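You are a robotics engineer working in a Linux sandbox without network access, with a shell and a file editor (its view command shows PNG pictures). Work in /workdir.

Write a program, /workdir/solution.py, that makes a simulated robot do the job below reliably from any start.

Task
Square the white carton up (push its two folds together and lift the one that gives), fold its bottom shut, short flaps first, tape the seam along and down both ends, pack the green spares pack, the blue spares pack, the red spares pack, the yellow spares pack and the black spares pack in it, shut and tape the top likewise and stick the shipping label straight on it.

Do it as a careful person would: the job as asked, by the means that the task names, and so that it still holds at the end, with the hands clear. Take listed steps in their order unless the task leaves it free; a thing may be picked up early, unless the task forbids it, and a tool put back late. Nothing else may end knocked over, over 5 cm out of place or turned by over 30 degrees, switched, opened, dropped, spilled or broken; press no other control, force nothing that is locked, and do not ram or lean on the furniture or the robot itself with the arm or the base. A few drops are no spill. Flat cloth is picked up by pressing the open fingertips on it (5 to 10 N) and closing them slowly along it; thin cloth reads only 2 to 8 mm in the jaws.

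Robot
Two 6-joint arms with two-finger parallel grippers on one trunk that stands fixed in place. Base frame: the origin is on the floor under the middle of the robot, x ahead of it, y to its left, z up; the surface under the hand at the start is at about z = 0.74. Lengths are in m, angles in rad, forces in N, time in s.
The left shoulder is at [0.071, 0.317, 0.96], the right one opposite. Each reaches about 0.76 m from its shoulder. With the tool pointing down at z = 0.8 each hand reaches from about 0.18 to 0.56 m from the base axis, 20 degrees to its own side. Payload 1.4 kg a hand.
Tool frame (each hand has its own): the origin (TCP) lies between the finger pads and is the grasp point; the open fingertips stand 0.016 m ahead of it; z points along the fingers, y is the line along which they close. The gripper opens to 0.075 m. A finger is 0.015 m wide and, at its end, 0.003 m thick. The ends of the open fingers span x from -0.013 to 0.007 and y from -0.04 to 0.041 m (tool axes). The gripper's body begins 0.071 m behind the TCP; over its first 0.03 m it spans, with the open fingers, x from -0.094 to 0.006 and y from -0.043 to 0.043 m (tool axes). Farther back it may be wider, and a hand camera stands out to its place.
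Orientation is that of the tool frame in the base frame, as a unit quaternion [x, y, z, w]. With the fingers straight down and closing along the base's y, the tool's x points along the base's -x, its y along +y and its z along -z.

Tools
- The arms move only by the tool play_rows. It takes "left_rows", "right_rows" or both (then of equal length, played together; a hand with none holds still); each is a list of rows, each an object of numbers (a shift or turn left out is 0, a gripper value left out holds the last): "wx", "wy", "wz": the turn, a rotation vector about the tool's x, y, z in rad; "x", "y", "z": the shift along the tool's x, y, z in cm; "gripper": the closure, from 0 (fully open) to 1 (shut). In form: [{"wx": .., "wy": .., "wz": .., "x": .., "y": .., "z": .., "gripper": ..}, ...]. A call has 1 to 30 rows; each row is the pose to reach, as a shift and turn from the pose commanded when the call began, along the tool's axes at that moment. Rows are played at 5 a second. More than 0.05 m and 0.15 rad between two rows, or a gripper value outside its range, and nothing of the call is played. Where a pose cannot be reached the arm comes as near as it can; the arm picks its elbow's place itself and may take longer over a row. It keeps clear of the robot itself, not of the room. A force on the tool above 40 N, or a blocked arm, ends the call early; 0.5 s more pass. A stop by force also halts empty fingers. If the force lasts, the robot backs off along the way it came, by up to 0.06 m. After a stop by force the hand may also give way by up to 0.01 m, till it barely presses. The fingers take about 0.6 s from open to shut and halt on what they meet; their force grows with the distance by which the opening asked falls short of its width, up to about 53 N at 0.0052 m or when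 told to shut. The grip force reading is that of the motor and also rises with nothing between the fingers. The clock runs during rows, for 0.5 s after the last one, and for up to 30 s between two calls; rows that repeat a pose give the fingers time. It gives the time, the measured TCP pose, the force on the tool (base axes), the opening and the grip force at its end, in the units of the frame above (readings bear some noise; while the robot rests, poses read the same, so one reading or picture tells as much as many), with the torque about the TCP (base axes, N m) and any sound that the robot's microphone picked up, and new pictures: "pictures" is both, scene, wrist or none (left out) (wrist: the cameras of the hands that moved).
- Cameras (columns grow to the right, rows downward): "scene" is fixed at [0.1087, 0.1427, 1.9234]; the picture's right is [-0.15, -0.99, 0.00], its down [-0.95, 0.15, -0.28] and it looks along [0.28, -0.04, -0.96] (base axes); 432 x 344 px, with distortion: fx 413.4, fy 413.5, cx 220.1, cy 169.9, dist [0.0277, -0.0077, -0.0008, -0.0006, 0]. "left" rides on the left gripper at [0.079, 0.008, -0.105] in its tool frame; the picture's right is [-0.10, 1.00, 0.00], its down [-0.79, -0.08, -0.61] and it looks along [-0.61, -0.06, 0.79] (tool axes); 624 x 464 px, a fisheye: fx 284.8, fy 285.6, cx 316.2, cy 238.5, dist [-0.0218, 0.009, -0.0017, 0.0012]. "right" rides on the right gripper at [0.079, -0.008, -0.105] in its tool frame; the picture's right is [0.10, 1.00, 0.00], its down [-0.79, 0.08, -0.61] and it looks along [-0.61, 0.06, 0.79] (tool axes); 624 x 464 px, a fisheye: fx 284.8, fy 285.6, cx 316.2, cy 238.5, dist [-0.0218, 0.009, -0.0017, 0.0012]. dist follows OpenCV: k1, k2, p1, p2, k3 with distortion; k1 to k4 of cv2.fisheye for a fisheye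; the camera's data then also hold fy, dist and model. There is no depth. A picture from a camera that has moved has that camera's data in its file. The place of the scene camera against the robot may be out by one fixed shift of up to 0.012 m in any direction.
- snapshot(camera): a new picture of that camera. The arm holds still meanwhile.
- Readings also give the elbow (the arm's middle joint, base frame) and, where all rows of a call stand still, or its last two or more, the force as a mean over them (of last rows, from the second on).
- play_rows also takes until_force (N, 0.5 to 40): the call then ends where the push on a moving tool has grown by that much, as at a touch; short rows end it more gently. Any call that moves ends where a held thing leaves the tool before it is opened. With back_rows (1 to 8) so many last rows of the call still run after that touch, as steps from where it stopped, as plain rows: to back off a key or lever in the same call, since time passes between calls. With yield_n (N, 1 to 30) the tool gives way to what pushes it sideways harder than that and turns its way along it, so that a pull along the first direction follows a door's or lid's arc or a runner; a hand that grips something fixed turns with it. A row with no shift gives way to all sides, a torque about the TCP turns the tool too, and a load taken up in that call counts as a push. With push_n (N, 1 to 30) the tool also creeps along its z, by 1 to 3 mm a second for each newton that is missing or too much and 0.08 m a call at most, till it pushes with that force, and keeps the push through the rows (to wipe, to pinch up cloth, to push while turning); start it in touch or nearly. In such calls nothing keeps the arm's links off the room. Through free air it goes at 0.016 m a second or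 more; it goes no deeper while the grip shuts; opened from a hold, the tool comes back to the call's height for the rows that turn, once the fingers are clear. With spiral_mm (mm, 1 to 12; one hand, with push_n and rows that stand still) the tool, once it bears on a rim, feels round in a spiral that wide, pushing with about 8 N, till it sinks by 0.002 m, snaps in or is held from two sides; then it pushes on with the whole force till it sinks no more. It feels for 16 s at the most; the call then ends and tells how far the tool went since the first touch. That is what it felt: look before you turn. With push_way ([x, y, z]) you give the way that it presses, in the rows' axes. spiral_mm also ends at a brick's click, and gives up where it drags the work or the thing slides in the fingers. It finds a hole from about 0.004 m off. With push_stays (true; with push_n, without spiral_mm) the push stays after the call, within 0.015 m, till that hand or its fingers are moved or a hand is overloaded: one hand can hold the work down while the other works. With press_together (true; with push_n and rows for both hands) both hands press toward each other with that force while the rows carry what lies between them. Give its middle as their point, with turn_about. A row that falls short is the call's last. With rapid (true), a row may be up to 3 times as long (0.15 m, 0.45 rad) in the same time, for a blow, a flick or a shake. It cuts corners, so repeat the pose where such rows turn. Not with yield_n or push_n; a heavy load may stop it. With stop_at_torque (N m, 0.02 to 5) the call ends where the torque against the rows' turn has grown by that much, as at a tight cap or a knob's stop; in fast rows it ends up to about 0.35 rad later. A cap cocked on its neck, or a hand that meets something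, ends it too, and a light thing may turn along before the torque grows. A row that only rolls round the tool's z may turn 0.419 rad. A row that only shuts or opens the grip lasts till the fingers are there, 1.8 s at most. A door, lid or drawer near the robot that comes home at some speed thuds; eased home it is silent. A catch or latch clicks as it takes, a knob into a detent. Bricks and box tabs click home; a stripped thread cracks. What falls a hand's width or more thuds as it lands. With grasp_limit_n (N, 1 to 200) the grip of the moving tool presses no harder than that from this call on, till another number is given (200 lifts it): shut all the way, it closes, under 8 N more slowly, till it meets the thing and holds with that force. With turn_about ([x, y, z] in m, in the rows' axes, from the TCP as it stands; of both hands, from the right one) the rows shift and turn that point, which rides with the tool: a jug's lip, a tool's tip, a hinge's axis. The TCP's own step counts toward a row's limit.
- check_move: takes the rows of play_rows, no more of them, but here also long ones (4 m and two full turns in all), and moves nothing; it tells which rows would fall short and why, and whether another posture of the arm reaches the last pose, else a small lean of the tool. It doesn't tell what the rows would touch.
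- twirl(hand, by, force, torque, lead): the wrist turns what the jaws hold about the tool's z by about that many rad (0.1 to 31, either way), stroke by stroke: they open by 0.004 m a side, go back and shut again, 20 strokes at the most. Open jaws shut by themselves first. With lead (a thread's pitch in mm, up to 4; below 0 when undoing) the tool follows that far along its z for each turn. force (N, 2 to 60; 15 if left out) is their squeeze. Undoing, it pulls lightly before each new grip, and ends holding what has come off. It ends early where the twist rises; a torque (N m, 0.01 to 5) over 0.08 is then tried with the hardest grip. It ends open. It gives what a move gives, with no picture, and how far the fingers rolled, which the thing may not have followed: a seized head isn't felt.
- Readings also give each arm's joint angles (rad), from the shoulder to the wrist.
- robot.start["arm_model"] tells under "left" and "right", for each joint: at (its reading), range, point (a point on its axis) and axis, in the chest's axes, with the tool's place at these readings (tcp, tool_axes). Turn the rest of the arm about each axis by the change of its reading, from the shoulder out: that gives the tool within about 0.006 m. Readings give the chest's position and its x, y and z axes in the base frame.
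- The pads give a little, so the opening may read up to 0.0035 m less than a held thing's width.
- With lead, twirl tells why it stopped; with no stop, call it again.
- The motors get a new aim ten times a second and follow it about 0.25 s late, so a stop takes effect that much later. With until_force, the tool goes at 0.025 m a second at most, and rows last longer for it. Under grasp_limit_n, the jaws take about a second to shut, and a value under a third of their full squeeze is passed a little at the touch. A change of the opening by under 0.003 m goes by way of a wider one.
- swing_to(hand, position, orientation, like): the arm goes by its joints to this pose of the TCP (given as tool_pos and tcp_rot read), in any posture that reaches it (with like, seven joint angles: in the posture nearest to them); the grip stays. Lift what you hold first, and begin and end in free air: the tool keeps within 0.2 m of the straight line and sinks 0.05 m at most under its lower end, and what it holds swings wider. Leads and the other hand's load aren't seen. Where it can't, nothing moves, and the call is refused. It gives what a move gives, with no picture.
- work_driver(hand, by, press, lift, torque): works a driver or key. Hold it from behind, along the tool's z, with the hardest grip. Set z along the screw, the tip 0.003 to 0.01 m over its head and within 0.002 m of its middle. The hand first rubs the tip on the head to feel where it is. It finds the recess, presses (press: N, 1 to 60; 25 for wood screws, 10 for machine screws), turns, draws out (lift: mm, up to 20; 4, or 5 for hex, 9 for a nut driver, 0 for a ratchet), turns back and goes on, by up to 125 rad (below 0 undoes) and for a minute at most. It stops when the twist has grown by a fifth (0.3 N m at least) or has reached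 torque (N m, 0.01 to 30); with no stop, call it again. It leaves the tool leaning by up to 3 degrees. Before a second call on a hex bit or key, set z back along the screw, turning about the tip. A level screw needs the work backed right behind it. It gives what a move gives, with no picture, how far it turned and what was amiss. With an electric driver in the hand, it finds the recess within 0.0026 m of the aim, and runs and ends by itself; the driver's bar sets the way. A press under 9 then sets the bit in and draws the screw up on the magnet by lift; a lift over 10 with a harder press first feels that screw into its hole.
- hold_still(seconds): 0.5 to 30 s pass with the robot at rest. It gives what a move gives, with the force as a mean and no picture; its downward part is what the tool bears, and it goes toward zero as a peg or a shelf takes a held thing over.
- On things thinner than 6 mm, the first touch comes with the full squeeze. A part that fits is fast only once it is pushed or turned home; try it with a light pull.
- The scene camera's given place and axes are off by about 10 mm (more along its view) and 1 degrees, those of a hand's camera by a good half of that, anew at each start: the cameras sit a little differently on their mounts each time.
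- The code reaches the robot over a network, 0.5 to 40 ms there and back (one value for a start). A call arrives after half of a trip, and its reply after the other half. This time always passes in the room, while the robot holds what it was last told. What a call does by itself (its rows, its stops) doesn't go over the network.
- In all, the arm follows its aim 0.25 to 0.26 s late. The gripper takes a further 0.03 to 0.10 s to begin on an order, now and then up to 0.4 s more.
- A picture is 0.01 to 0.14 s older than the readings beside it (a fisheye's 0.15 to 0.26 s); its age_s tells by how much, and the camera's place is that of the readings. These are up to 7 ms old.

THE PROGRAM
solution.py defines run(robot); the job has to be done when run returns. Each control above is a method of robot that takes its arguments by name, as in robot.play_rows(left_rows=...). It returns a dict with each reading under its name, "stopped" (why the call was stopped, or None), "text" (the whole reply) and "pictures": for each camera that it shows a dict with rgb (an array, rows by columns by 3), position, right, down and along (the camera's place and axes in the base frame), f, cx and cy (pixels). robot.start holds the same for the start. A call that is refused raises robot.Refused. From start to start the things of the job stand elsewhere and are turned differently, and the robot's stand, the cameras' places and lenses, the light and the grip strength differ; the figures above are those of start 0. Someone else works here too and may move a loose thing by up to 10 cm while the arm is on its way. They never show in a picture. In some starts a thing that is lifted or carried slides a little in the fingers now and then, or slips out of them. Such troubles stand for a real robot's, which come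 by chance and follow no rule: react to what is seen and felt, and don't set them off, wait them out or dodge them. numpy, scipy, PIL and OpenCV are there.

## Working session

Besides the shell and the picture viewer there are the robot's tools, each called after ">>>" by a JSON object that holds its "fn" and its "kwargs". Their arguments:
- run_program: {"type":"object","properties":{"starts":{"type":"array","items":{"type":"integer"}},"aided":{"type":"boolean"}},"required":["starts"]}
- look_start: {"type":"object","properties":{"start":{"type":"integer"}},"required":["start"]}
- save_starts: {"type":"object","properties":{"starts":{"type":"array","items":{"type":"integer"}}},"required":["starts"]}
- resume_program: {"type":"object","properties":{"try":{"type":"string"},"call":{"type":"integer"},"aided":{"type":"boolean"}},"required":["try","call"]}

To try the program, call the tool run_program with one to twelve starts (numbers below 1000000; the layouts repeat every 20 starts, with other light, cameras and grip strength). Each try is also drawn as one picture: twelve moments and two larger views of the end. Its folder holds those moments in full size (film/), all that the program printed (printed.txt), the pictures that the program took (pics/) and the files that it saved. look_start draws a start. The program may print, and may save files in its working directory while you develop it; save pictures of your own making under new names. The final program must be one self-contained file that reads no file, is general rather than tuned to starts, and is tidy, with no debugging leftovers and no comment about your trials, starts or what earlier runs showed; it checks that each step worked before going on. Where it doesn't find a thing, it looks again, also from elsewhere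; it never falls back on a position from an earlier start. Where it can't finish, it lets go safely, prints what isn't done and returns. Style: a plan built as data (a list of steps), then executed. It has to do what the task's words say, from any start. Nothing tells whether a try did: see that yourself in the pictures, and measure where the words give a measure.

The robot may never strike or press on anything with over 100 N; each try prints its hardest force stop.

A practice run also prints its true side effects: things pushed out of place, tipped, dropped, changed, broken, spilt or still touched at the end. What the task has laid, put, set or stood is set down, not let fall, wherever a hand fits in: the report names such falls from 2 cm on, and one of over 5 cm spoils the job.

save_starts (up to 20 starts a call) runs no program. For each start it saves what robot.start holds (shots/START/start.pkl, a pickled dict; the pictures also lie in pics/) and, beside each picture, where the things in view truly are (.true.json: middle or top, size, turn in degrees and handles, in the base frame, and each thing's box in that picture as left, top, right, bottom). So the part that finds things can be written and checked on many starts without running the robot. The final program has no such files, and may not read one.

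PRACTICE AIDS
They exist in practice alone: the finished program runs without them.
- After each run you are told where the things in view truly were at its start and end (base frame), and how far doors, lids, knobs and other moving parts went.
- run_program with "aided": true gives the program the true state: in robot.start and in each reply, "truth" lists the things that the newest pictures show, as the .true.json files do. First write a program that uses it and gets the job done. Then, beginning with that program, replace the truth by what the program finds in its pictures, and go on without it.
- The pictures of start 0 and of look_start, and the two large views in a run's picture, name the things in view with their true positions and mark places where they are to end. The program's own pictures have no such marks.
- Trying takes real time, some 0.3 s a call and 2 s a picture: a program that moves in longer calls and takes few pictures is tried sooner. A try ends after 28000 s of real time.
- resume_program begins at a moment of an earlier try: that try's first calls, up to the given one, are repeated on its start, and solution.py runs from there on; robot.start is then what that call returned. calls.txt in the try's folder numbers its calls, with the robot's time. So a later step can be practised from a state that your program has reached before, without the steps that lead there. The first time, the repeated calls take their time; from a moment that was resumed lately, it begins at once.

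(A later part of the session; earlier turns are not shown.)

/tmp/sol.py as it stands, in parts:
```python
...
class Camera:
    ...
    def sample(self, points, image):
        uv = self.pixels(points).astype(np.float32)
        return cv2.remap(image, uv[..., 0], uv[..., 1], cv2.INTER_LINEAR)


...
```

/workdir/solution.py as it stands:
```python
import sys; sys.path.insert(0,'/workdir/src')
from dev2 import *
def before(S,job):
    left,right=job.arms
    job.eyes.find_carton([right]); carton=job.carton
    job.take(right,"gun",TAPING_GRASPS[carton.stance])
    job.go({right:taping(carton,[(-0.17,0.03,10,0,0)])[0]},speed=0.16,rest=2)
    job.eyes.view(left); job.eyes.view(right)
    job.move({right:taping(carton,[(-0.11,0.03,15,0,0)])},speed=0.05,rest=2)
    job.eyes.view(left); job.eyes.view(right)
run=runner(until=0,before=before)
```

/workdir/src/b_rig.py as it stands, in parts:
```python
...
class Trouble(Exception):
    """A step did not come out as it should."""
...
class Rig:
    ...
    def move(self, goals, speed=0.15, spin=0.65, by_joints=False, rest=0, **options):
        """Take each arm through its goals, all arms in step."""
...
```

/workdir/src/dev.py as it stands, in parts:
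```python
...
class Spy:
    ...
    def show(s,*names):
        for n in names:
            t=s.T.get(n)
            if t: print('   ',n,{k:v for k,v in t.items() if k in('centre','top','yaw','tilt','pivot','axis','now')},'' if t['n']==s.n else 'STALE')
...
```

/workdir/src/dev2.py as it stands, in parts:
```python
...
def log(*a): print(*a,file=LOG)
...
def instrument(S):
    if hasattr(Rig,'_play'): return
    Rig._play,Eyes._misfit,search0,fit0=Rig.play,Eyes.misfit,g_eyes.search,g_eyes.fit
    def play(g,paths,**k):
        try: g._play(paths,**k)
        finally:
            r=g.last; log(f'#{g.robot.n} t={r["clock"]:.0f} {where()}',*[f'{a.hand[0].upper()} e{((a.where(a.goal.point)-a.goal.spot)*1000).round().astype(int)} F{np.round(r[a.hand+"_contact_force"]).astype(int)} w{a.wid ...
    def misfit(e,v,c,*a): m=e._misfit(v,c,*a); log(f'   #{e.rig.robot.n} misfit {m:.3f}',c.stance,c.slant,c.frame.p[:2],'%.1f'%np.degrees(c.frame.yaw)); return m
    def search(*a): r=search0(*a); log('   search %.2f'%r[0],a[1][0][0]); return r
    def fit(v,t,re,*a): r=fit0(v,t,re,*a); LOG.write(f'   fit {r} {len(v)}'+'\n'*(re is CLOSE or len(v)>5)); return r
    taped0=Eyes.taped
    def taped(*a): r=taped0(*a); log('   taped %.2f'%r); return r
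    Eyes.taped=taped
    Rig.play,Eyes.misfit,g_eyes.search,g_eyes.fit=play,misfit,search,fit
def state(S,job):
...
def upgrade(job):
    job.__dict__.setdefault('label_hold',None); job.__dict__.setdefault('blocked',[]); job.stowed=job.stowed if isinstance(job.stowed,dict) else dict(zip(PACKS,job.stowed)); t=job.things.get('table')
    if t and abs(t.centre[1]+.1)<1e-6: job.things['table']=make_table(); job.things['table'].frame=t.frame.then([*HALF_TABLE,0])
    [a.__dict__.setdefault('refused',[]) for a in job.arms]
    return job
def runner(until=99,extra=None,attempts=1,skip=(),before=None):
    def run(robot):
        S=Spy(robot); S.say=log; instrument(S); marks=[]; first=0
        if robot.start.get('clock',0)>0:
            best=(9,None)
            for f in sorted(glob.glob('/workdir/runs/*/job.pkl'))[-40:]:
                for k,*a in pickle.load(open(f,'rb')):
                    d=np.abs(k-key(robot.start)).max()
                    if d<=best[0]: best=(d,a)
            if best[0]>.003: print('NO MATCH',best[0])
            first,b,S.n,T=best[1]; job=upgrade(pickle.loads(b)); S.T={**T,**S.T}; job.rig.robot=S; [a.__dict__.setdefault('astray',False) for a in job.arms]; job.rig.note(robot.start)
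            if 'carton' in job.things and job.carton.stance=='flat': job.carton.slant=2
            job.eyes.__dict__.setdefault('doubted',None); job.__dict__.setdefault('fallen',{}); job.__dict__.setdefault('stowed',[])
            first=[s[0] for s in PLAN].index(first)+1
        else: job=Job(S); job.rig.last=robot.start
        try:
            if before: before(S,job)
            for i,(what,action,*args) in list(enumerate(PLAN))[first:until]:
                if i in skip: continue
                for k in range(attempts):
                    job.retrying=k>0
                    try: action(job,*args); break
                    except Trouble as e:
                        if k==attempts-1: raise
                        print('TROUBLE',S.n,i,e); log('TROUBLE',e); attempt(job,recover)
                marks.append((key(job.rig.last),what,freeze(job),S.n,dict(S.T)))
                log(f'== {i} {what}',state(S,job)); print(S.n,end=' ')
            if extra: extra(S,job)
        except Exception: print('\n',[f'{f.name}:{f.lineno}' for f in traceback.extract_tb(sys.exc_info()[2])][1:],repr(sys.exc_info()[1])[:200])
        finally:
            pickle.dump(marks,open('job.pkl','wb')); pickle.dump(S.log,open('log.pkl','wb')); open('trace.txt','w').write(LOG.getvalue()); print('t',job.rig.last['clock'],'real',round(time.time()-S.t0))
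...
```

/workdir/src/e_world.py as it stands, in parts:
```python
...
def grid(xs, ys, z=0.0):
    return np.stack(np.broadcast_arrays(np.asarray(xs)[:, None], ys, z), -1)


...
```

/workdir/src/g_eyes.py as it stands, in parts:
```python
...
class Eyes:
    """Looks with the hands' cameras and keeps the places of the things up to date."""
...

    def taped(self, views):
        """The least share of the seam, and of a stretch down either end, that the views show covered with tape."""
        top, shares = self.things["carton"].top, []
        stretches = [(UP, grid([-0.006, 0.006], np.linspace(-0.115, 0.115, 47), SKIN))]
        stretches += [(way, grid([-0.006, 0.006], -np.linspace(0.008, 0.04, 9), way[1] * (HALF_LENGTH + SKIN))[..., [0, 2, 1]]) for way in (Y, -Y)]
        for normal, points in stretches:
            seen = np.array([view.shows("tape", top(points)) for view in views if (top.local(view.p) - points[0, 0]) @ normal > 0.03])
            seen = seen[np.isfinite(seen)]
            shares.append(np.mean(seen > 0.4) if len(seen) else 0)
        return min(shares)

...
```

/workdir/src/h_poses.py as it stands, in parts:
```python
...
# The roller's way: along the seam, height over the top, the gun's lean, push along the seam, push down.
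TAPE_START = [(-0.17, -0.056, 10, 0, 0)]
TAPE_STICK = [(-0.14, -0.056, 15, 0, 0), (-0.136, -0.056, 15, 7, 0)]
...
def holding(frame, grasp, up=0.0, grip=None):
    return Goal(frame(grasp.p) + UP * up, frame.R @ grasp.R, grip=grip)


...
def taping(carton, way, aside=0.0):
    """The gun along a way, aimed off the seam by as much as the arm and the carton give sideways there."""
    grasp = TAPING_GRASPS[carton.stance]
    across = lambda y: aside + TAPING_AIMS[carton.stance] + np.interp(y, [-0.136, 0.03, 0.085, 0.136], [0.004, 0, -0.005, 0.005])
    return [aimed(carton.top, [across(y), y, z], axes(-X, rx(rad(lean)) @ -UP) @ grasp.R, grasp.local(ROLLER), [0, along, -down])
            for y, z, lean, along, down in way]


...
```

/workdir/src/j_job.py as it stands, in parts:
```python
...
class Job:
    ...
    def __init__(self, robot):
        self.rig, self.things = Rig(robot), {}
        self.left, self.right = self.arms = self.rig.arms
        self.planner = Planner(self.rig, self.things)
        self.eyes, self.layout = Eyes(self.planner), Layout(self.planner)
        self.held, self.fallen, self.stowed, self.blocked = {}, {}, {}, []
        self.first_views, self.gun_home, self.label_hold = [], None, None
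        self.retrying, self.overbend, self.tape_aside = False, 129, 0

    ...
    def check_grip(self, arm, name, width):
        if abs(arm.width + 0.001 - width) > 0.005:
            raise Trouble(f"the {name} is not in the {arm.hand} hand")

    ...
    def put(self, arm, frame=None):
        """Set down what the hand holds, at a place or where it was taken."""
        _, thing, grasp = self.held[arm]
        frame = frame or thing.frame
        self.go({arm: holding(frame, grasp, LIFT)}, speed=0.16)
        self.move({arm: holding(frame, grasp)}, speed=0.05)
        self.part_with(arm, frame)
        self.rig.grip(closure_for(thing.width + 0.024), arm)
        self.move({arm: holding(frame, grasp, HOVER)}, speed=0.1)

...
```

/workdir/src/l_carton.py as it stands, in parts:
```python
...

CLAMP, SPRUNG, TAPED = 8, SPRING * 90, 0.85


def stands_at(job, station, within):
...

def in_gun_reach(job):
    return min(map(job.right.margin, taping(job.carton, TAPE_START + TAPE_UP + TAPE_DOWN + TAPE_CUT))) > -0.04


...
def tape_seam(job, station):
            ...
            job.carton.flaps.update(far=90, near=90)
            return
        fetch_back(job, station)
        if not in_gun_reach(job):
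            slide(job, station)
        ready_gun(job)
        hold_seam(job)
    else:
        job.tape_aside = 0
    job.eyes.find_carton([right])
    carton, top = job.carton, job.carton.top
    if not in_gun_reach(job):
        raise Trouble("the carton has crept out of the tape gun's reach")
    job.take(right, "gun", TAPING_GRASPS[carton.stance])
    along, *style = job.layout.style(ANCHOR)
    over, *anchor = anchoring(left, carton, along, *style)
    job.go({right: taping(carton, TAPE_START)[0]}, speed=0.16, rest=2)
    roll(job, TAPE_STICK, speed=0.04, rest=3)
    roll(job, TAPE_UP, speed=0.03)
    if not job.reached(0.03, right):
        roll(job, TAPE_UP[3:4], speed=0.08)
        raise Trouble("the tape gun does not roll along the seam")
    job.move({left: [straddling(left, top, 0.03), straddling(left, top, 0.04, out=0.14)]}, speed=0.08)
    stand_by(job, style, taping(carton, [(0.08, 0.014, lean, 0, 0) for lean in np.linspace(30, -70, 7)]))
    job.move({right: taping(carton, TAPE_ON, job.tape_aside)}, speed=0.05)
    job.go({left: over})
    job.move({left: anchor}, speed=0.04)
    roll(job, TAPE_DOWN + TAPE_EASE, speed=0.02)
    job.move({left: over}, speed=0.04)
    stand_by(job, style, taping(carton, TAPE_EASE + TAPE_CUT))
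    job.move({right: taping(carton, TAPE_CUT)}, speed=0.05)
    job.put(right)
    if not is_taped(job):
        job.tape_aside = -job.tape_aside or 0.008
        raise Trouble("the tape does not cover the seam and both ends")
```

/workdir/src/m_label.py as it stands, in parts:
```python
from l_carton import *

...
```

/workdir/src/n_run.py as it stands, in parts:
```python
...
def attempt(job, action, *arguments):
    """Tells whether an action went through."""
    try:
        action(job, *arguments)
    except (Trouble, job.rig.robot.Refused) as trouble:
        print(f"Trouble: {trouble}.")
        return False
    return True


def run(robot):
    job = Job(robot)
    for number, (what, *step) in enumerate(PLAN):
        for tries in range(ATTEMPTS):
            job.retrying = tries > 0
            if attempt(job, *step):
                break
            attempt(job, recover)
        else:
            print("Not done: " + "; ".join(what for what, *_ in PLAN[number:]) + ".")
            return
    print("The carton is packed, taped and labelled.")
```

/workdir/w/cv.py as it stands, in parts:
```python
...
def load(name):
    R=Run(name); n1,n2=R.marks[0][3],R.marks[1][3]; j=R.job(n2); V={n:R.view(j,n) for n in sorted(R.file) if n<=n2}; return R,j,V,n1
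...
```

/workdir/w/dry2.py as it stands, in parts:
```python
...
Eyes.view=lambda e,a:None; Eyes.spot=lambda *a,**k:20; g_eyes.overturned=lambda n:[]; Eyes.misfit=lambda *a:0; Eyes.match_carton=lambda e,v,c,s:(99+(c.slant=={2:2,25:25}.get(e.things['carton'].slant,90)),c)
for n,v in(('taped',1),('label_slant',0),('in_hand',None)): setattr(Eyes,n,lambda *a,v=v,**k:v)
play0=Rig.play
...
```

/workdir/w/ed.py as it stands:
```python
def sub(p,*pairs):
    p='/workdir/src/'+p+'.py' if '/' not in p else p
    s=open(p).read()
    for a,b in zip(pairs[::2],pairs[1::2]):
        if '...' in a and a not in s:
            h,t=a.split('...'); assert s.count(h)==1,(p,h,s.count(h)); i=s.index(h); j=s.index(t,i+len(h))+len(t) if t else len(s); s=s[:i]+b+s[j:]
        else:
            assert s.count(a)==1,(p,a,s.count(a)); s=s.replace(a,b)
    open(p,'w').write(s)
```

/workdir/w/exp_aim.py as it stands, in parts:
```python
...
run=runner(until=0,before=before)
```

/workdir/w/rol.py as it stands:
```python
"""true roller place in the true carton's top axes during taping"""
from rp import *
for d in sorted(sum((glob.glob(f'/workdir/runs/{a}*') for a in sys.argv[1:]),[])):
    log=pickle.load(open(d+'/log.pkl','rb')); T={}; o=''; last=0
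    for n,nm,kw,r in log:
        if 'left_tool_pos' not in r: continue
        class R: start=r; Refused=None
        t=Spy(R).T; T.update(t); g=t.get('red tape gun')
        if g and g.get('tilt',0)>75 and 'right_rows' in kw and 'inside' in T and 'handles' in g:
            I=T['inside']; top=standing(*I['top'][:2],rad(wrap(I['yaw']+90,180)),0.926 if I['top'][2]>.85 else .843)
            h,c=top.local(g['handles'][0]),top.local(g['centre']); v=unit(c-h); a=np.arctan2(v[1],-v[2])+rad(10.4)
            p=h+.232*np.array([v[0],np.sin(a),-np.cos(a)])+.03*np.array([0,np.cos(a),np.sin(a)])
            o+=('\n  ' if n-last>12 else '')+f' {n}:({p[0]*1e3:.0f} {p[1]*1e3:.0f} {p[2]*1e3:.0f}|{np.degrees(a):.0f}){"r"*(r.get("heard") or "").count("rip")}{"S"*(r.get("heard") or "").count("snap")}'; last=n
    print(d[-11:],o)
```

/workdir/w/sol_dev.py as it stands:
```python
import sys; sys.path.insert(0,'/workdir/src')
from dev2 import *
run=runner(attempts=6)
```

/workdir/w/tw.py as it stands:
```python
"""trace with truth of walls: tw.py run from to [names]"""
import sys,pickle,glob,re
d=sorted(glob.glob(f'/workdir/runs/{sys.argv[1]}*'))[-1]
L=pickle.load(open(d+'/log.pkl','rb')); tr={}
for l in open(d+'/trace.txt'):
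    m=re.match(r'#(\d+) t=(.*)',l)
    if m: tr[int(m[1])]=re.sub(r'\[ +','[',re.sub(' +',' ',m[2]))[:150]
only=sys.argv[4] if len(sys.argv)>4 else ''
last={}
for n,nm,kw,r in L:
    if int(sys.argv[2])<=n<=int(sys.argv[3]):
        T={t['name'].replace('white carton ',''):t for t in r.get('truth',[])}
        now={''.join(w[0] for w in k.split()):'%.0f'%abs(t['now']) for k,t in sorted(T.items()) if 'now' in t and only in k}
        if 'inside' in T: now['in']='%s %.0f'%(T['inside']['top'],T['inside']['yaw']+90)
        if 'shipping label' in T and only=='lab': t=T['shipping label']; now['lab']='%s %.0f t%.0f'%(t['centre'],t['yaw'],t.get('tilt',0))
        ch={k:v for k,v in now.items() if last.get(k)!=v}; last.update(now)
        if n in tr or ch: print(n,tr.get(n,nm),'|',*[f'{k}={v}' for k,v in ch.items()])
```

View /workdir/w/a.png

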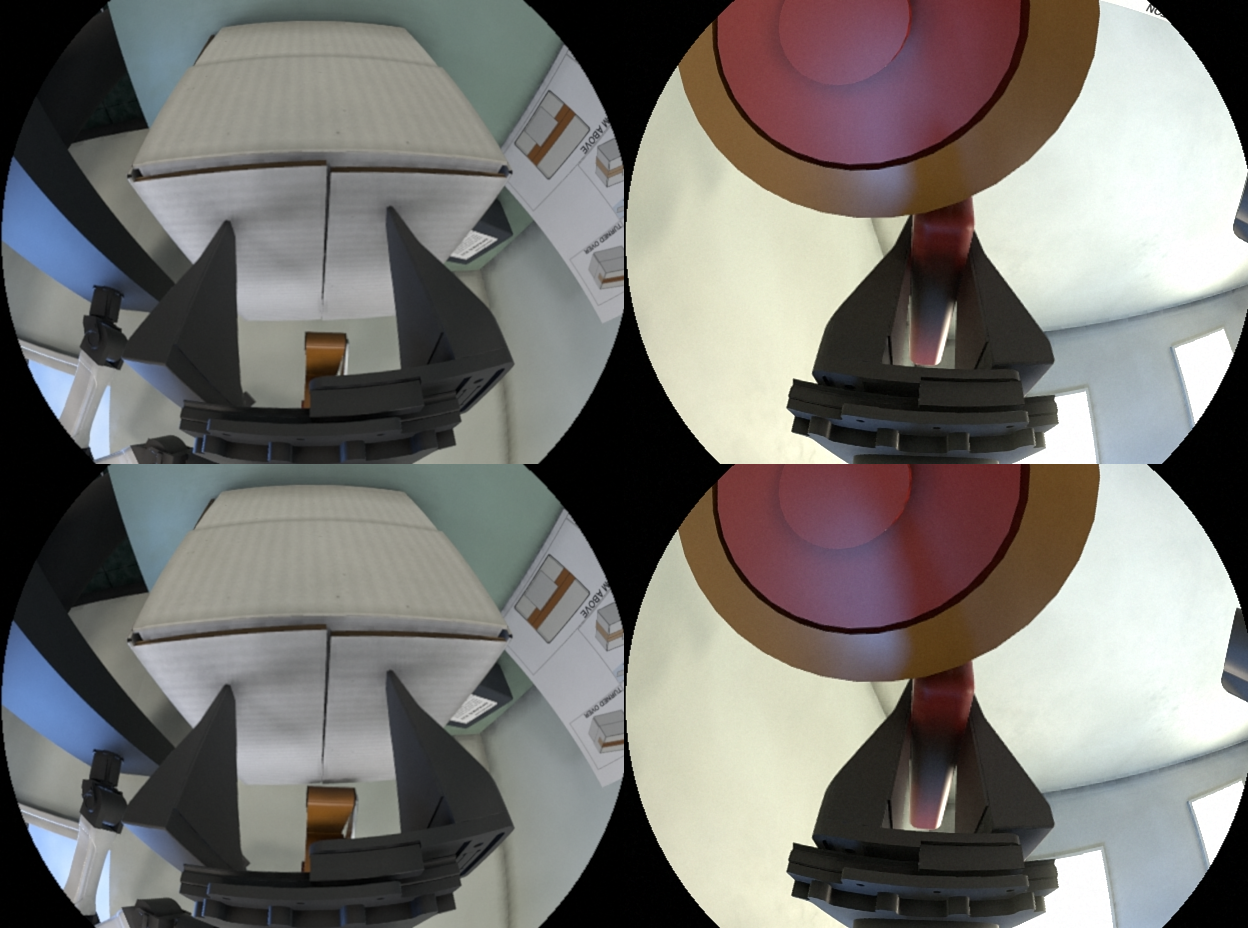

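```bash
cd /workdir/w; cat ../src/c_cam.py | sed -n 1,29p; grep -n "def grid" -A3 ../src/e_world.py; python - <<'E'
import subprocess,re,numpy as np
t=subprocess.run('python rol.py 102 096_start5 096_start6 096_start70 096_start71 096_start72 096_start73 096_start75',shell=True,capture_output=True,text=True).stdout
R={0:[],1:[]}
for l in t.split('\n'):
    P=np.array([list(map(float,m)) for m in re.findall(r'(\d+):\((\S+) (\S+) (\S+)\|(\S+?)\)',l)])
    if len(P)>=9: P=P[-8:-1]; R[int(P[0,0]>400)].append(P[:,1]-P[2,1])
for k in R: print(len(R[k]),np.mean(R[k],0).round(1),np.std(R[k],0).round(1))
E
```

```text
from a_base import *


class Camera:
    """A fisheye picture with its lens and its place in the base frame."""

    def __init__(self, picture, p, R):
        self.rgb, self.p, self.R = np.ascontiguousarray(picture["rgb"]), p, R
        self.f = np.array([picture["f"], picture.get("fy", picture["f"])])
        self.c = np.array([picture["cx"], picture["cy"]])
        self.k = np.r_[1, picture.get("dist", [])][::-1]

    def pixels(self, points):
        v = (np.asarray(points, float) - self.p) @ self.R
        r = np.hypot(v[..., 0], v[..., 1]) + 1e-12
        angle = np.arctan2(r, v[..., 2])
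        return v[..., :2] * (angle * np.polyval(self.k, np.minimum(angle, 1.5) ** 2) / r)[..., None] * self.f + self.c

    def rays(self, pixels):
        """Unit rays through pixels, in the camera's axes."""
        n = (pixels - self.c) / self.f
        angle = r = np.linalg.norm(n, axis=1) + 1e-12
        for _ in range(6):
            angle = r / np.polyval(self.k, np.minimum(angle, 1.5) ** 2)
        return np.c_[n * (np.sin(angle) / r)[:, None], np.cos(angle)]

    def sample(self, points, image):
        uv = self.pixels(points).astype(np.float32)
        return cv2.remap(image, uv[..., 0], uv[..., 1], cv2.INTER_LINEAR)
32:def grid(xs, ys, z=0.0):
33-    return np.stack(np.broadcast_arrays(np.asarray(xs)[:, None], ys, z), -1)
34-
35-
21 [-1.8  0.2  0.   3.7  3.5 -1.9 -2.9] [3.1 1.9 0.  4.3 3.9 4.1 4.2]
20 [-1.6  0.   0.  -0.  -0.4 -1.8 -1.4] [5.7 2.8 0.  2.4 2.5 3.7 3.8]
```

```bash
cd /workdir/w; cat > e.py <<'E'
from ed import *
sub('g_eyes','''    def taped(self, views):''','''    def roller_offset(self, arm, along, height):
        """How far the tape on the gun's roller is to the side of the seam, seen by a hand that looks along the seam; 0 if it does not show."""
        view, top, across = self.view(arm), self.things["carton"].top, np.arange(-0.055, 0.055, 0.0005)
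        tape = across[view.sample(top(grid(across, height + np.linspace(0, 0.01, 6), along + 0.012)[..., [0, 2, 1]]), view.map("tape")).mean(1) > 100]
        light = view.sample(top(grid(across, along + np.linspace(0.035, 0.08, 16), SKIN)), view.log[..., 1].copy()).mean(1, keepdims=True)
        dark = cv2.morphologyEx(light, cv2.MORPH_BLACKHAT, np.ones((17, 1)))[:, 0] * (np.abs(across) < 0.016)
        seam = across[np.argmax(dark)] if dark.max() > 0.06 else 0
        return tape.mean() - seam if len(tape) and 0.04 < np.ptp(tape) < 0.06 else 0

    def taped(self, views):''')
sub('h_poses','TAPE_START = [','TAPE_SIGHT = [(-0.135, 0.035, 15, 0, 0)]\nTAPE_START = [(-0.17, 0.025, 10, 0, 0), ','[0.004, 0, -0.005, 0.005]','[0.005, 0, -0.007, 0.007]')
sub('l_carton','''def in_gun_reach(job):''','''def aim_gun(job, way, trial):
    """At the end of a way, see how far the roller is off the seam, and allow for that from here on."""
    job.tape_aside += trial - job.eyes.roller_offset(job.left, *way[-1][1:3])


def in_gun_reach(job):''',
'''    else:
        job.tape_aside = 0
''','',
'''    job.go({right: taping(carton, TAPE_START)[0]}, speed=0.16, rest=2)
''','''    job.tape_aside, trial = 0, TAPE_TRIALS[job.tape_runs.count(station) % len(TAPE_TRIALS)]
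    job.go({right: taping(carton, TAPE_SIGHT)[0]}, speed=0.16, rest=2)
    aim_gun(job, TAPE_SIGHT, trial)
    job.move({right: taping(carton, TAPE_START, job.tape_aside)}, speed=0.08, rest=1)
''',
'''        raise Trouble("the tape gun does not roll along the seam")
''','''        raise Trouble("the tape gun does not roll along the seam")
    aim_gun(job, TAPE_UP, trial)
''',
'''    job.move({right: taping(carton, TAPE_CUT)}, speed=0.05)''','''    job.move({right: taping(carton, TAPE_CUT, job.tape_aside)}, speed=0.05)
    job.tape_runs.append(station)''',
'''        job.tape_aside = -job.tape_aside or 0.008
''','','''CLAMP, SPRUNG, TAPED = 8, SPRING * 90, 0.85
''','''CLAMP, SPRUNG, TAPED = 8, SPRING * 90, 0.85
TAPE_TRIALS = 0, 0.006, -0.006
''')
sub('j_job','self.held, self.fallen, self.stowed, self.blocked = {}, {}, {}, []','self.held, self.fallen, self.stowed, self.blocked, self.tape_runs = {}, {}, {}, [], []')
sub('dev2',"    return job\n","    job.__dict__.setdefault('tape_runs',[])\n    return job\n","    Eyes.taped=taped\n","""    Eyes.taped=taped; ro0=Eyes.roller_offset
    def ro(*a): r=ro0(*a); log('   roller %.1f'%(r*1000)); return r
    Eyes.roller_offset=ro
""","attempt(job,recover)","any(attempt(job,recover) for _ in range(4))")
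sub('n_run','''            attempt(job, recover)
''','''            any(attempt(job, recover) for _ in range(ATTEMPTS))
''')
E
python e.py; grep -n "TAPE_START" ../src/*.py | cut -c1-260; sed -i "s/('in_hand',None)/('roller_offset',0)/" dry2.py
```

```text
../src/h_poses.py:22:TAPE_START = [(-0.17, 0.025, 10, 0, 0), (-0.17, -0.056, 10, 0, 0)]
../src/i_layout.py:31:        return taping(crept, TAPE_DOWN[2:4] + TAPE_EASE + TAPE_CUT) + taping(carton, TAPE_START + TAPE_UP[3::5] + TAPE_ON)
../src/l_carton.py:283:    return min(map(job.right.margin, taping(job.carton, TAPE_START + TAPE_UP + TAPE_DOWN + TAPE_CUT))) > -0.04
../src/l_carton.py:315:    job.move({right: taping(carton, TAPE_START, job.tape_aside)}, speed=0.08, rest=1)
```

```bash
cd /workdir; cat src/i_layout.py
```

```text
from h_poses import *


class Knack:
    """A piece of hand work on the carton: keys(arm, carton, *style) gives its telling goals in one of its styles.

    raised names the flaps that stand up meanwhile, and beside(carton) gives the goals of the tape gun meanwhile. The first
    style that leaves enough room is used.
    """

    def __init__(self, hand, what, keys, styles=((),), width=0.0, raised=(), burden=NOTHING, beside=lambda carton: [],
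                 touch=("carton",), enough=ROOMY):
        self.hand, self.what, self.keys, self.styles, self.raised, self.beside = hand, what, keys, list(styles), raised, beside
        self.shape, self.touch, self.enough = dict(width=width, burden=burden), touch, enough


def clamp_knacks(slope):
    keys = lambda arm, carton: [clamping(arm, carton.middle, slope, out) for out in (0, 0.03)]
    return [Knack(hand, "clamp the carton", keys, width=0.06) for hand in SIDE]


def pinch_knack(flap, styles, **more):
    keys = lambda arm, carton, *style: [pinching(arm, carton.top, flap, style, *key) for key in ((0, 0), (65, 0), (81, 0), (81, 0.05), (0, 0.07))]
    return Knack("left", f"pinch the {flap} flap", keys, styles, 0.01, **more)


def tape_knack(stance):
    """Running the tape gun, with an allowance for the way the carton creeps while its flaps are folded."""
    def keys(arm, carton):
        crept = Carton(carton.frame.then(Y * 0.012, rz(-0.04)), stance)
        return taping(crept, TAPE_DOWN[2:4] + TAPE_EASE + TAPE_CUT) + taping(carton, TAPE_START + TAPE_UP[3::5] + TAPE_ON)

    return Knack("right", "run the tape gun", keys, width=0.022, burden=TAPING_GRASPS[stance].inverse().balls(make_gun().balls()))


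def stow_knack(pack, berth):
    return Knack("left", "stow a pack", lambda arm, carton, grasp: stowing(carton, pack, berth, grasp)[::-1], zip(pack_grasps(pack)),
                 pack.width + 0.008, tuple(FLAP_WAYS))


def label_knack(feeder):
    def keys(arm, carton, tilt, *hold):
        return (label_pinching(offered_label(feeder), tilt, *hold)[:2] + label_holding(offered_label(feeder), LABEL_PEEL, tilt, *hold)
                + label_holding(label_place(carton.top), [LABEL_LAY[0], LABEL_LAY[-1], (-0.04, 0.012)], LABEL_TILT, *hold))

    styles = [(tilt, slew, camera) for tilt in (25, 35, 45, 55) for slew in sorted(range(-75, 16, 15), key=abs) for camera in (1, -1) if camera * slew >= -45]
    return Knack("right", "handle the label", keys, styles, 0.02, touch=("carton", "feeder"), enough=0.012)


DAB_STYLES = sorted(product((0, 15, 30), (0, 20, -20, 35, -35), (0, -90, 90)), key=lambda style: np.abs(style) @ [1, 1, 0.3])
FOLD_STYLES = [(0, 0), (10, 0), (-10, 0), (0, 12), (20, 0), (-20, 0), (10, 12), (0, 24), (10, 24), (-30, 0), (20, 32)]
BACK = Knack("left", "back the carton", lambda arm, carton, *style: [backing(carton.frame, *key, style) for key in ((0, 0.01, 0.05), (0, 0.01, 0), (65, 0, 0))],
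             FOLD_STYLES, enough=0.012)
PRY = Knack("right", "pry the carton", lambda arm, carton, *style: [prying(carton.frame, *key, style) for key in ((2, 0.015, 0.05), (2, 0.015, 0), (75, 0, 0))],
            FOLD_STYLES)
LIFT_FOLD = Knack("right", "lift the fold", lambda arm, carton, *style: [bending(carton.frame, *key, style) for key in ((20, 0.03, 0.03), (20, 0, 0), (65, 0, 0))],
                  FOLD_STYLES, 0.045)
SQUARE = [Knack("left", "back the carton", lambda arm, carton: [backing(carton.frame, 95, out, out) for out in (0, 0.04)]),
          Knack("right", "bend the carton", lambda arm, carton: [bending(carton.frame, 65, 0.06, 0.04), bending(carton.frame, 129)], width=0.02)]
HOIST = [Knack(hand, "lift the carton", lambda arm, carton: [hoisting(arm, carton, up) for up in (0, 0.055)], width=0.05) for hand in SIDE]
FOLD = [Knack(hand, "fold a short flap", lambda arm, carton: [folding(arm, carton.top, *key) for key in ((0, 0.035), (60,), (124,))],
              raised=("far", "near")) for hand in SIDE]
SINK = Knack("right", "hold the short flaps", lambda arm, carton: [sinking(arm, carton.top, *key) for key in ((0.04,), (0.085,), (0.11, -0.01))], width=0.025)
PINCH = {"far": pinch_knack("far", [(55, 1), (50, 1)], raised=["near"], enough=0.018),
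         "near": pinch_knack("near", product((80, 90, 70, 100), (-1, 1)))}
CREASE = Knack("right", "crease the flaps", lambda arm, carton: [creasing(arm, carton.top, flap, 85, off) for flap in PINCH for off in (0, 0.065)])
STRADDLE = Knack("left", "hold the seam", lambda arm, carton: [straddling(arm, carton.top, up) for up in (0, 0.06)], width=JAWS)
TAPE = {stance: tape_knack(stance) for stance in TAPING_GRASPS}
ANCHOR = Knack("left", "hold the carton down", lambda *where: anchoring(*where) + [anchoring(*where)[2].but(push=np.array([0, 3, -13]))],
               product((-0.01, -0.04, 0.025), (27, 31, 23, 35, 19), (10, 22, -3), (-50, -25, -75, -100)),
               beside=lambda carton: taping(carton, TAPE_ON[-1:] + TAPE_DOWN), enough=0.016)
PRESS = Knack("left", "press the label", lambda arm, carton: [label_pressing(arm, carton.top, along, 0.03) for along in (0.045, -0.045)], width=0.045)
SEAL = [PINCH["near"], PINCH["far"], STRADDLE, CREASE, SINK, *FOLD, ANCHOR]
STOW = [stow_knack(make_pack(colour), berth) for colour, berth in BERTHS.items()]

# Where the carton is worked on: its stance there, the work, and the places (x, y, yaw) to choose from.
STATIONS = {
    "square": ("tube", SQUARE + clamp_knacks(TURN_FROM), ((0.42, 0.4, 0.44, 0.38), (0.04, 0, 0.08), (0,))),
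    "turn": ("on flaps", clamp_knacks(TURN_TO) + HOIST, ((0.42, 0.4, 0.44), (0, 0.04), (0,))),
    "bottom": ("on flaps", [TAPE["on flaps"]] + SEAL + clamp_knacks(TURN_FROM) + HOIST, ((0.45, 0.43, 0.47, 0.41), (-0.06, -0.08, -0.04, -0.1, -0.02), (4, 0, 10))),
    "pack": ("upright", clamp_knacks(TURN_TO) + HOIST + STOW, ((0.42, 0.4, 0.44), (0.04, 0, 0.08), (0,))),
    "top": ("upright", [TAPE["upright"]] + SEAL + clamp_knacks(SLIDING) + HOIST, ((0.47, 0.45, 0.49, 0.43), (-0.08, -0.06, -0.1, -0.04, -0.01), (4, 0, 10, -6))),
    "label": ("upright", clamp_knacks(SLIDING) + [PRESS], ((0.42, 0.39, 0.45, 0.36, 0.48), (0, 0.04, 0.08, 0.12, 0.16), (0,))),
}


def prying_place(flat):
    """The flat carton where it is opened: as it lies, or farther out if its flaps would rise against the robot's trunk."""
    nearest = flat.frame(flat.solids[0])[:, 0].min()
    return Carton(Frame(flat.frame.p + X * (0 if nearest > 0.172 else 0.22 - nearest), flat.frame.R))


class Layout:
    """Chooses where and in what style the work is done, and keeps the room for it free."""

    def __init__(self, planner):
        self.planner, self.rig, self.things = planner, planner.rig, planner.things
        self.stations, self.reserved = {}, NOTHING

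    def fixtures(self):
        return {name: self.things[name] for name in ("table", "sheet", "feeder")}

    def try_knack(self, knack, carton, things, beat=-1.0):
        """The room that a knack has at a carton, its best style, and balls that outline the arm at it."""
        arm, shut = getattr(self.rig, knack.hand), Carton(carton.frame, carton.stance, shut=90)
        shut.flaps.update(dict.fromkeys(knack.raised, 0))
        shut.hollow = len(knack.raised) == 4
        partner = np.vstack([NOTHING] + [self.planner.posed(self.rig.right, goal, **TAPE[carton.stance].shape) for goal in knack.beside(carton)])
        keys = lambda *style: knack.keys(arm, carton, *style)
        room, style = self.planner.best(arm, knack.styles, keys, beat, knack.enough, touch=knack.touch, things={**things, "carton": shut},
                                        partner=partner, **knack.shape)
        return room, style, [] if style is None else [self.planner.posed(arm, goal, **knack.shape) for goal in keys(*style)]

    def style(self, knack, carton=None):
        style = self.try_knack(knack, carton or self.things["carton"], self.things, TIGHT)[1]
        if style is None:
            raise Trouble(f"the {knack.hand} hand has no room to {knack.what}")
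        return style

    def choose_station(self, name, gun, more_knacks=()):
        """Choose the place that leaves a station's work the most room; gives balls that outline that work."""
        stance, knacks, choices = STATIONS[name]
        fixed, least, needed = self.fixtures(), 0.1 ** 2, None
        for x, y, yaw in product(*choices):
            carton = Carton(standing(x, y, rad(yaw)), stance)
            balls = [carton.frame.balls(carton.balls())]
            lack = min(box_gaps(balls[0], [box for thing in (*fixed.values(), *gun.values()) for box in thing.boxes()]).min() - ROOMY, 0) ** 2
            for knack in (*knacks, *more_knacks):
                if lack < least:
                    things = fixed if knack in (*TAPE.values(), *more_knacks) else {**fixed, **gun}
                    room, _, outlines = self.try_knack(knack, carton, things, knack.enough - np.sqrt(least - lack) - 0.001)
                    lack, balls = lack + max(knack.enough - room, 0) ** 2, balls + outlines * (knack not in TAPE.values())
            if lack < least:
                least, self.stations[name], needed = lack - 1e-5, carton, np.vstack(balls)
        if needed is None:
            raise Trouble("the table has no room for the work")
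        return needed

    def choose_stations(self, **gun):
        """Choose all stations but the last, clear of the tape gun if that is to stay where it lies."""
        flat = self.stations["pry"] = prying_place(self.things["carton"])
        needed = [balls for knack in (BACK, PRY, LIFT_FOLD) for balls in self.try_knack(knack, flat, self.fixtures())[2]]
        needed.append(flat.frame.balls(flat.balls()))
        before = flat.frame
        for name in list(STATIONS)[:-1]:
            needed.append(self.choose_station(name, gun))
            carton = self.stations[name]
            needed += [before.toward(carton.frame, share).balls(carton.balls()) for share in (0, 0.33, 0.67)]
            before = carton.frame
        needed = np.vstack(needed)
        self.reserved = needed[needed[:, 2] - needed[:, 3] < TABLE + 0.1]

    def spare(self, thing):
        """How far a thing is from the room that the work needs."""
        return box_gaps(self.reserved, thing.boxes()).min()

    def free_places(self, name, xs, ys, yaws, apart, spare):
        """Places on the table where a thing is clear of the others and of the work, the nearest first."""
        thing, table = self.things[name], self.things["table"].frame
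        others, balls = [box for other in self.things if other != name for box in self.things[other].boxes()], thing.balls()
        for x, y, yaw in sorted(product(xs, ys, yaws), key=lambda place: np.hypot(*(thing.frame.p[:2] - place[:2]))):
            frame = standing(x, y, rad(yaw))
            on_table = np.abs(table.local(frame(np.vstack(thing.solids[-3:])))[:, :2]) < HALF_TABLE - 0.02
            if on_table.all() and box_gaps(frame.balls(balls), others).min() > apart and self.spare(thing.moved(frame)) > spare:
                yield frame
```

```bash
cd /workdir/w; python - <<'E'
import glob,re,collections,numpy as np
D=collections.defaultdict(list)
for f in glob.glob('../runs/102*/trace.txt'):
    for l in open(f):
        m=re.search(r'#(\d+) t=\d+ (\S+)',l)
        if m:
            for h,F in re.findall(r'([LR]) e\[[^\]]*\] F\[([^\]]*)\]',l): D[m[2],h].append(round(np.linalg.norm(list(map(float,F.split())))))
for k,v in D.items():
    if max(v)>19: print(k,len(v),sorted(v)[-6:])
E
python - <<'E'
import pickle
for n,nm,kw,r in pickle.load(open('/workdir/runs/102_start90/log.pkl','rb')):
    if 596<=n<=601: print(n,r['right_tool_pos'],r['right_contact_force'],[(t['centre'],t.get('tilt'),t.get('handles')) for t in r.get('truth',[]) if 'gun' in t['name']])
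E
```

```text
('put:89', 'R') 39 [8, 10, 13, 20, 25, 29]
('squeeze:32', 'L') 63 [26, 27, 27, 28, 28, 31]
('squeeze:32', 'R') 63 [24, 24, 25, 26, 28, 28]
('fold_long_flap:237', 'R') 36 [23, 24, 25, 25, 25, 25]
('hold_seam:247', 'L') 22 [21, 22, 22, 22, 22, 23]
('hold_seam:248', 'L') 22 [27, 27, 27, 27, 28, 28]
('roll:273', 'L') 63 [28, 28, 28, 28, 28, 28]
('tape_seam:318', 'L') 21 [24, 24, 24, 25, 26, 27]
('stow:218', 'L') 46 [8, 10, 12, 12, 17, 20]
('slide:154', 'R') 10 [19, 19, 19, 21, 21, 22]
596 [0.2474, -0.3331, 0.7682] [-1.8, 2.2, 7.6] [([0.273, -0.387, 0.769], 0, [[0.245, -0.297, 0.769]])]
597 [0.2503, -0.3339, 0.7671] [-3.5, 0.7, 5.6] [([0.274, -0.39, 0.769], 0, [[0.246, -0.299, 0.769]])]
598 [0.2571, -0.3399, 0.8034] [0.6, 0.2, -0.4] [([0.281, -0.396, 0.771], 2, [[0.252, -0.305, 0.774]])]
599 [0.3564, -0.3254, 0.8033] [-0.3, -0.8, 0.6] [([0.417, -0.308, 0.772], 3, [[0.324, -0.327, 0.776]])]
600 [0.3501, -0.3257, 0.7925] [0.4, 0.2, 5.1] [([0.413, -0.307, 0.773], 6, [[0.32, -0.326, 0.763]])]
601 [0.3502, -0.3257, 0.7931] [-1.9, -0.4, -0.2] [([0.413, -0.307, 0.773], 6, [[0.32, -0.326, 0.763]])]
```

```bash
cd /workdir/w; cat > e.py <<'E'
from ed import *
sub('g_eyes','np.arange(-0.055, 0.055, 0.0005)','np.arange(-0.062, 0.062, 0.0005)')
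sub('j_job','''where it was taken."""
        _, thing, grasp = self.held[arm]''','''where it was taken; if it has slid in the fingers, it lands early."""
        name, thing, grasp = self.held[arm]''','''        self.move({arm: holding(frame, grasp)}, speed=0.05)
''','''        with suppress(Trouble):
            self.move({arm: holding(frame, grasp)}, speed=0.025, until_force=25)
        self.check_grip(arm, name, thing.width)
''')
sub('n_run','except (Trouble, job.rig.robot.Refused) as trouble:','except Exception as trouble:','"""Tells whether an action went through."""','"""Tells whether an action went through; whatever stops it, the hands must still be got clear."""')
E
python e.py; (timeout 570 python dry2.py 0 2 9 15 > dry2.out 2>&1; cut -c1-200 dry2.out); cp sol_dev.py ../solution.py; python tw.py 102_start81 350 360 zzz | cut -c1-150;  python tw.py 102_start82 421 426 zzz | cut -c1-150; grep -A3 '^#42[24]' ../runs/102_start82/trace.txt | grep misfit; grep '^== 1[789]' ../runs/102_start82/trace.txt
```

```text
0:p(37,15,17) s(42,0,0) t(42,0,0) b(47,-8,4) p(44,8,0) t(47,-10,0) l(42,0,0) G(52,-36,-130) spare 0.036 DONE sim 900 calls 350 cpu 32
   stow:216 l m 0.017
2: [2 16s sim 13]p(39,28,21) s(42,8,0) t(40,4,0) b(47,-4,10) p(44,8,0) t(47,-8,4) l(48,8,0) G(49,-39,60) spare 0.002 DONE sim 903 calls 346 cpu 47
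   clamp:109 r hit 0.001; clamp:111 r hit 0.002; clamp:111 l m -0.022; slide:155 l m 0.004; slide:155 r box 0.0
9:p(34,23,-2) s(44,4,0) t(40,0,0) b(43,-6,4) p(44,8,0) t(45,-8,0) l(42,8,0) G(23,-19,-70) spare 0.023 DONE sim 889 calls 340 cpu 48
   unclamp:116 r hit -0.01; roll:274 r hit 0.0; slide:155 r m 0.012; slide:155 r box 0.0; unclamp:116 r m 0.012
15: [2 25s sim 12]p(41,30,-1) s(44,4,0) t(42,0,0) b(47,-4,10) p(44,8,0) t(47,-10,0) l(45,8,0) G(29,-19,-80) spare 0.021 DONE sim 868 calls 327 cpu 55
   slide:155 r box 0.0
350 698 stow:213 R e[-2 0 -2] F[0 0 2] w59.8 m0.16  | in=[0.443, 0.083, 0.748] -1
354 705 rest:36 R e[0 0 1] F[0 1 -1] w59.8 m0.19  |
356 712 stow:216 L e[-4 2 -2] F[-1 0 1] w44.4 m0.08  |
357 716 stow:218 L e[-2 -5 12] F[-3 5 19] w44.2 m0.09  | in=[0.445, 0.08, 0.748] -1
358 719 stow:227 L e[2 -2 1] F[1 0 -2] w44.2 m0.08  |
360 727 put:88 L e[-2 1 -1] F[0 1 2] w44.2 m0.54  |
421 snapshot | in=[0.489, -0.077, 0.748] 1
423 844 fold_short_flaps:195 L e[-3 1 -3] F[0 1 -3] w0.0 m0.76 R e[-2 -1 -1] F[-4 2 0] w0.0 m0.24  |
== 17 move the carton to where its top is shut  box(+1 +2 +0.0) lab(+2 -0 -0.1) gun(-2 -3 -0.9) btf=1 bw=92 lbf=90 ltf=0 lw=88 rtf=-0 rw=88
== 18 fold the short top flaps  box(+2 -1 +1.1) lab(+2 -0 -0.1) gun(-2 -3 -0.9) btf=0 bw=92 lbf=90 ltf=76 lw=88 rtf=73 rw=88
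== 19 fold the long top flaps  box(-3 -1 +2.1) lab(+2 -0 -0.1) gun(-2 -3 -0.9) bbf=90 btf=90 bw=92 ftf=90 lbf=90 ltf=90 lw=88 rtf=90 rw=88
```

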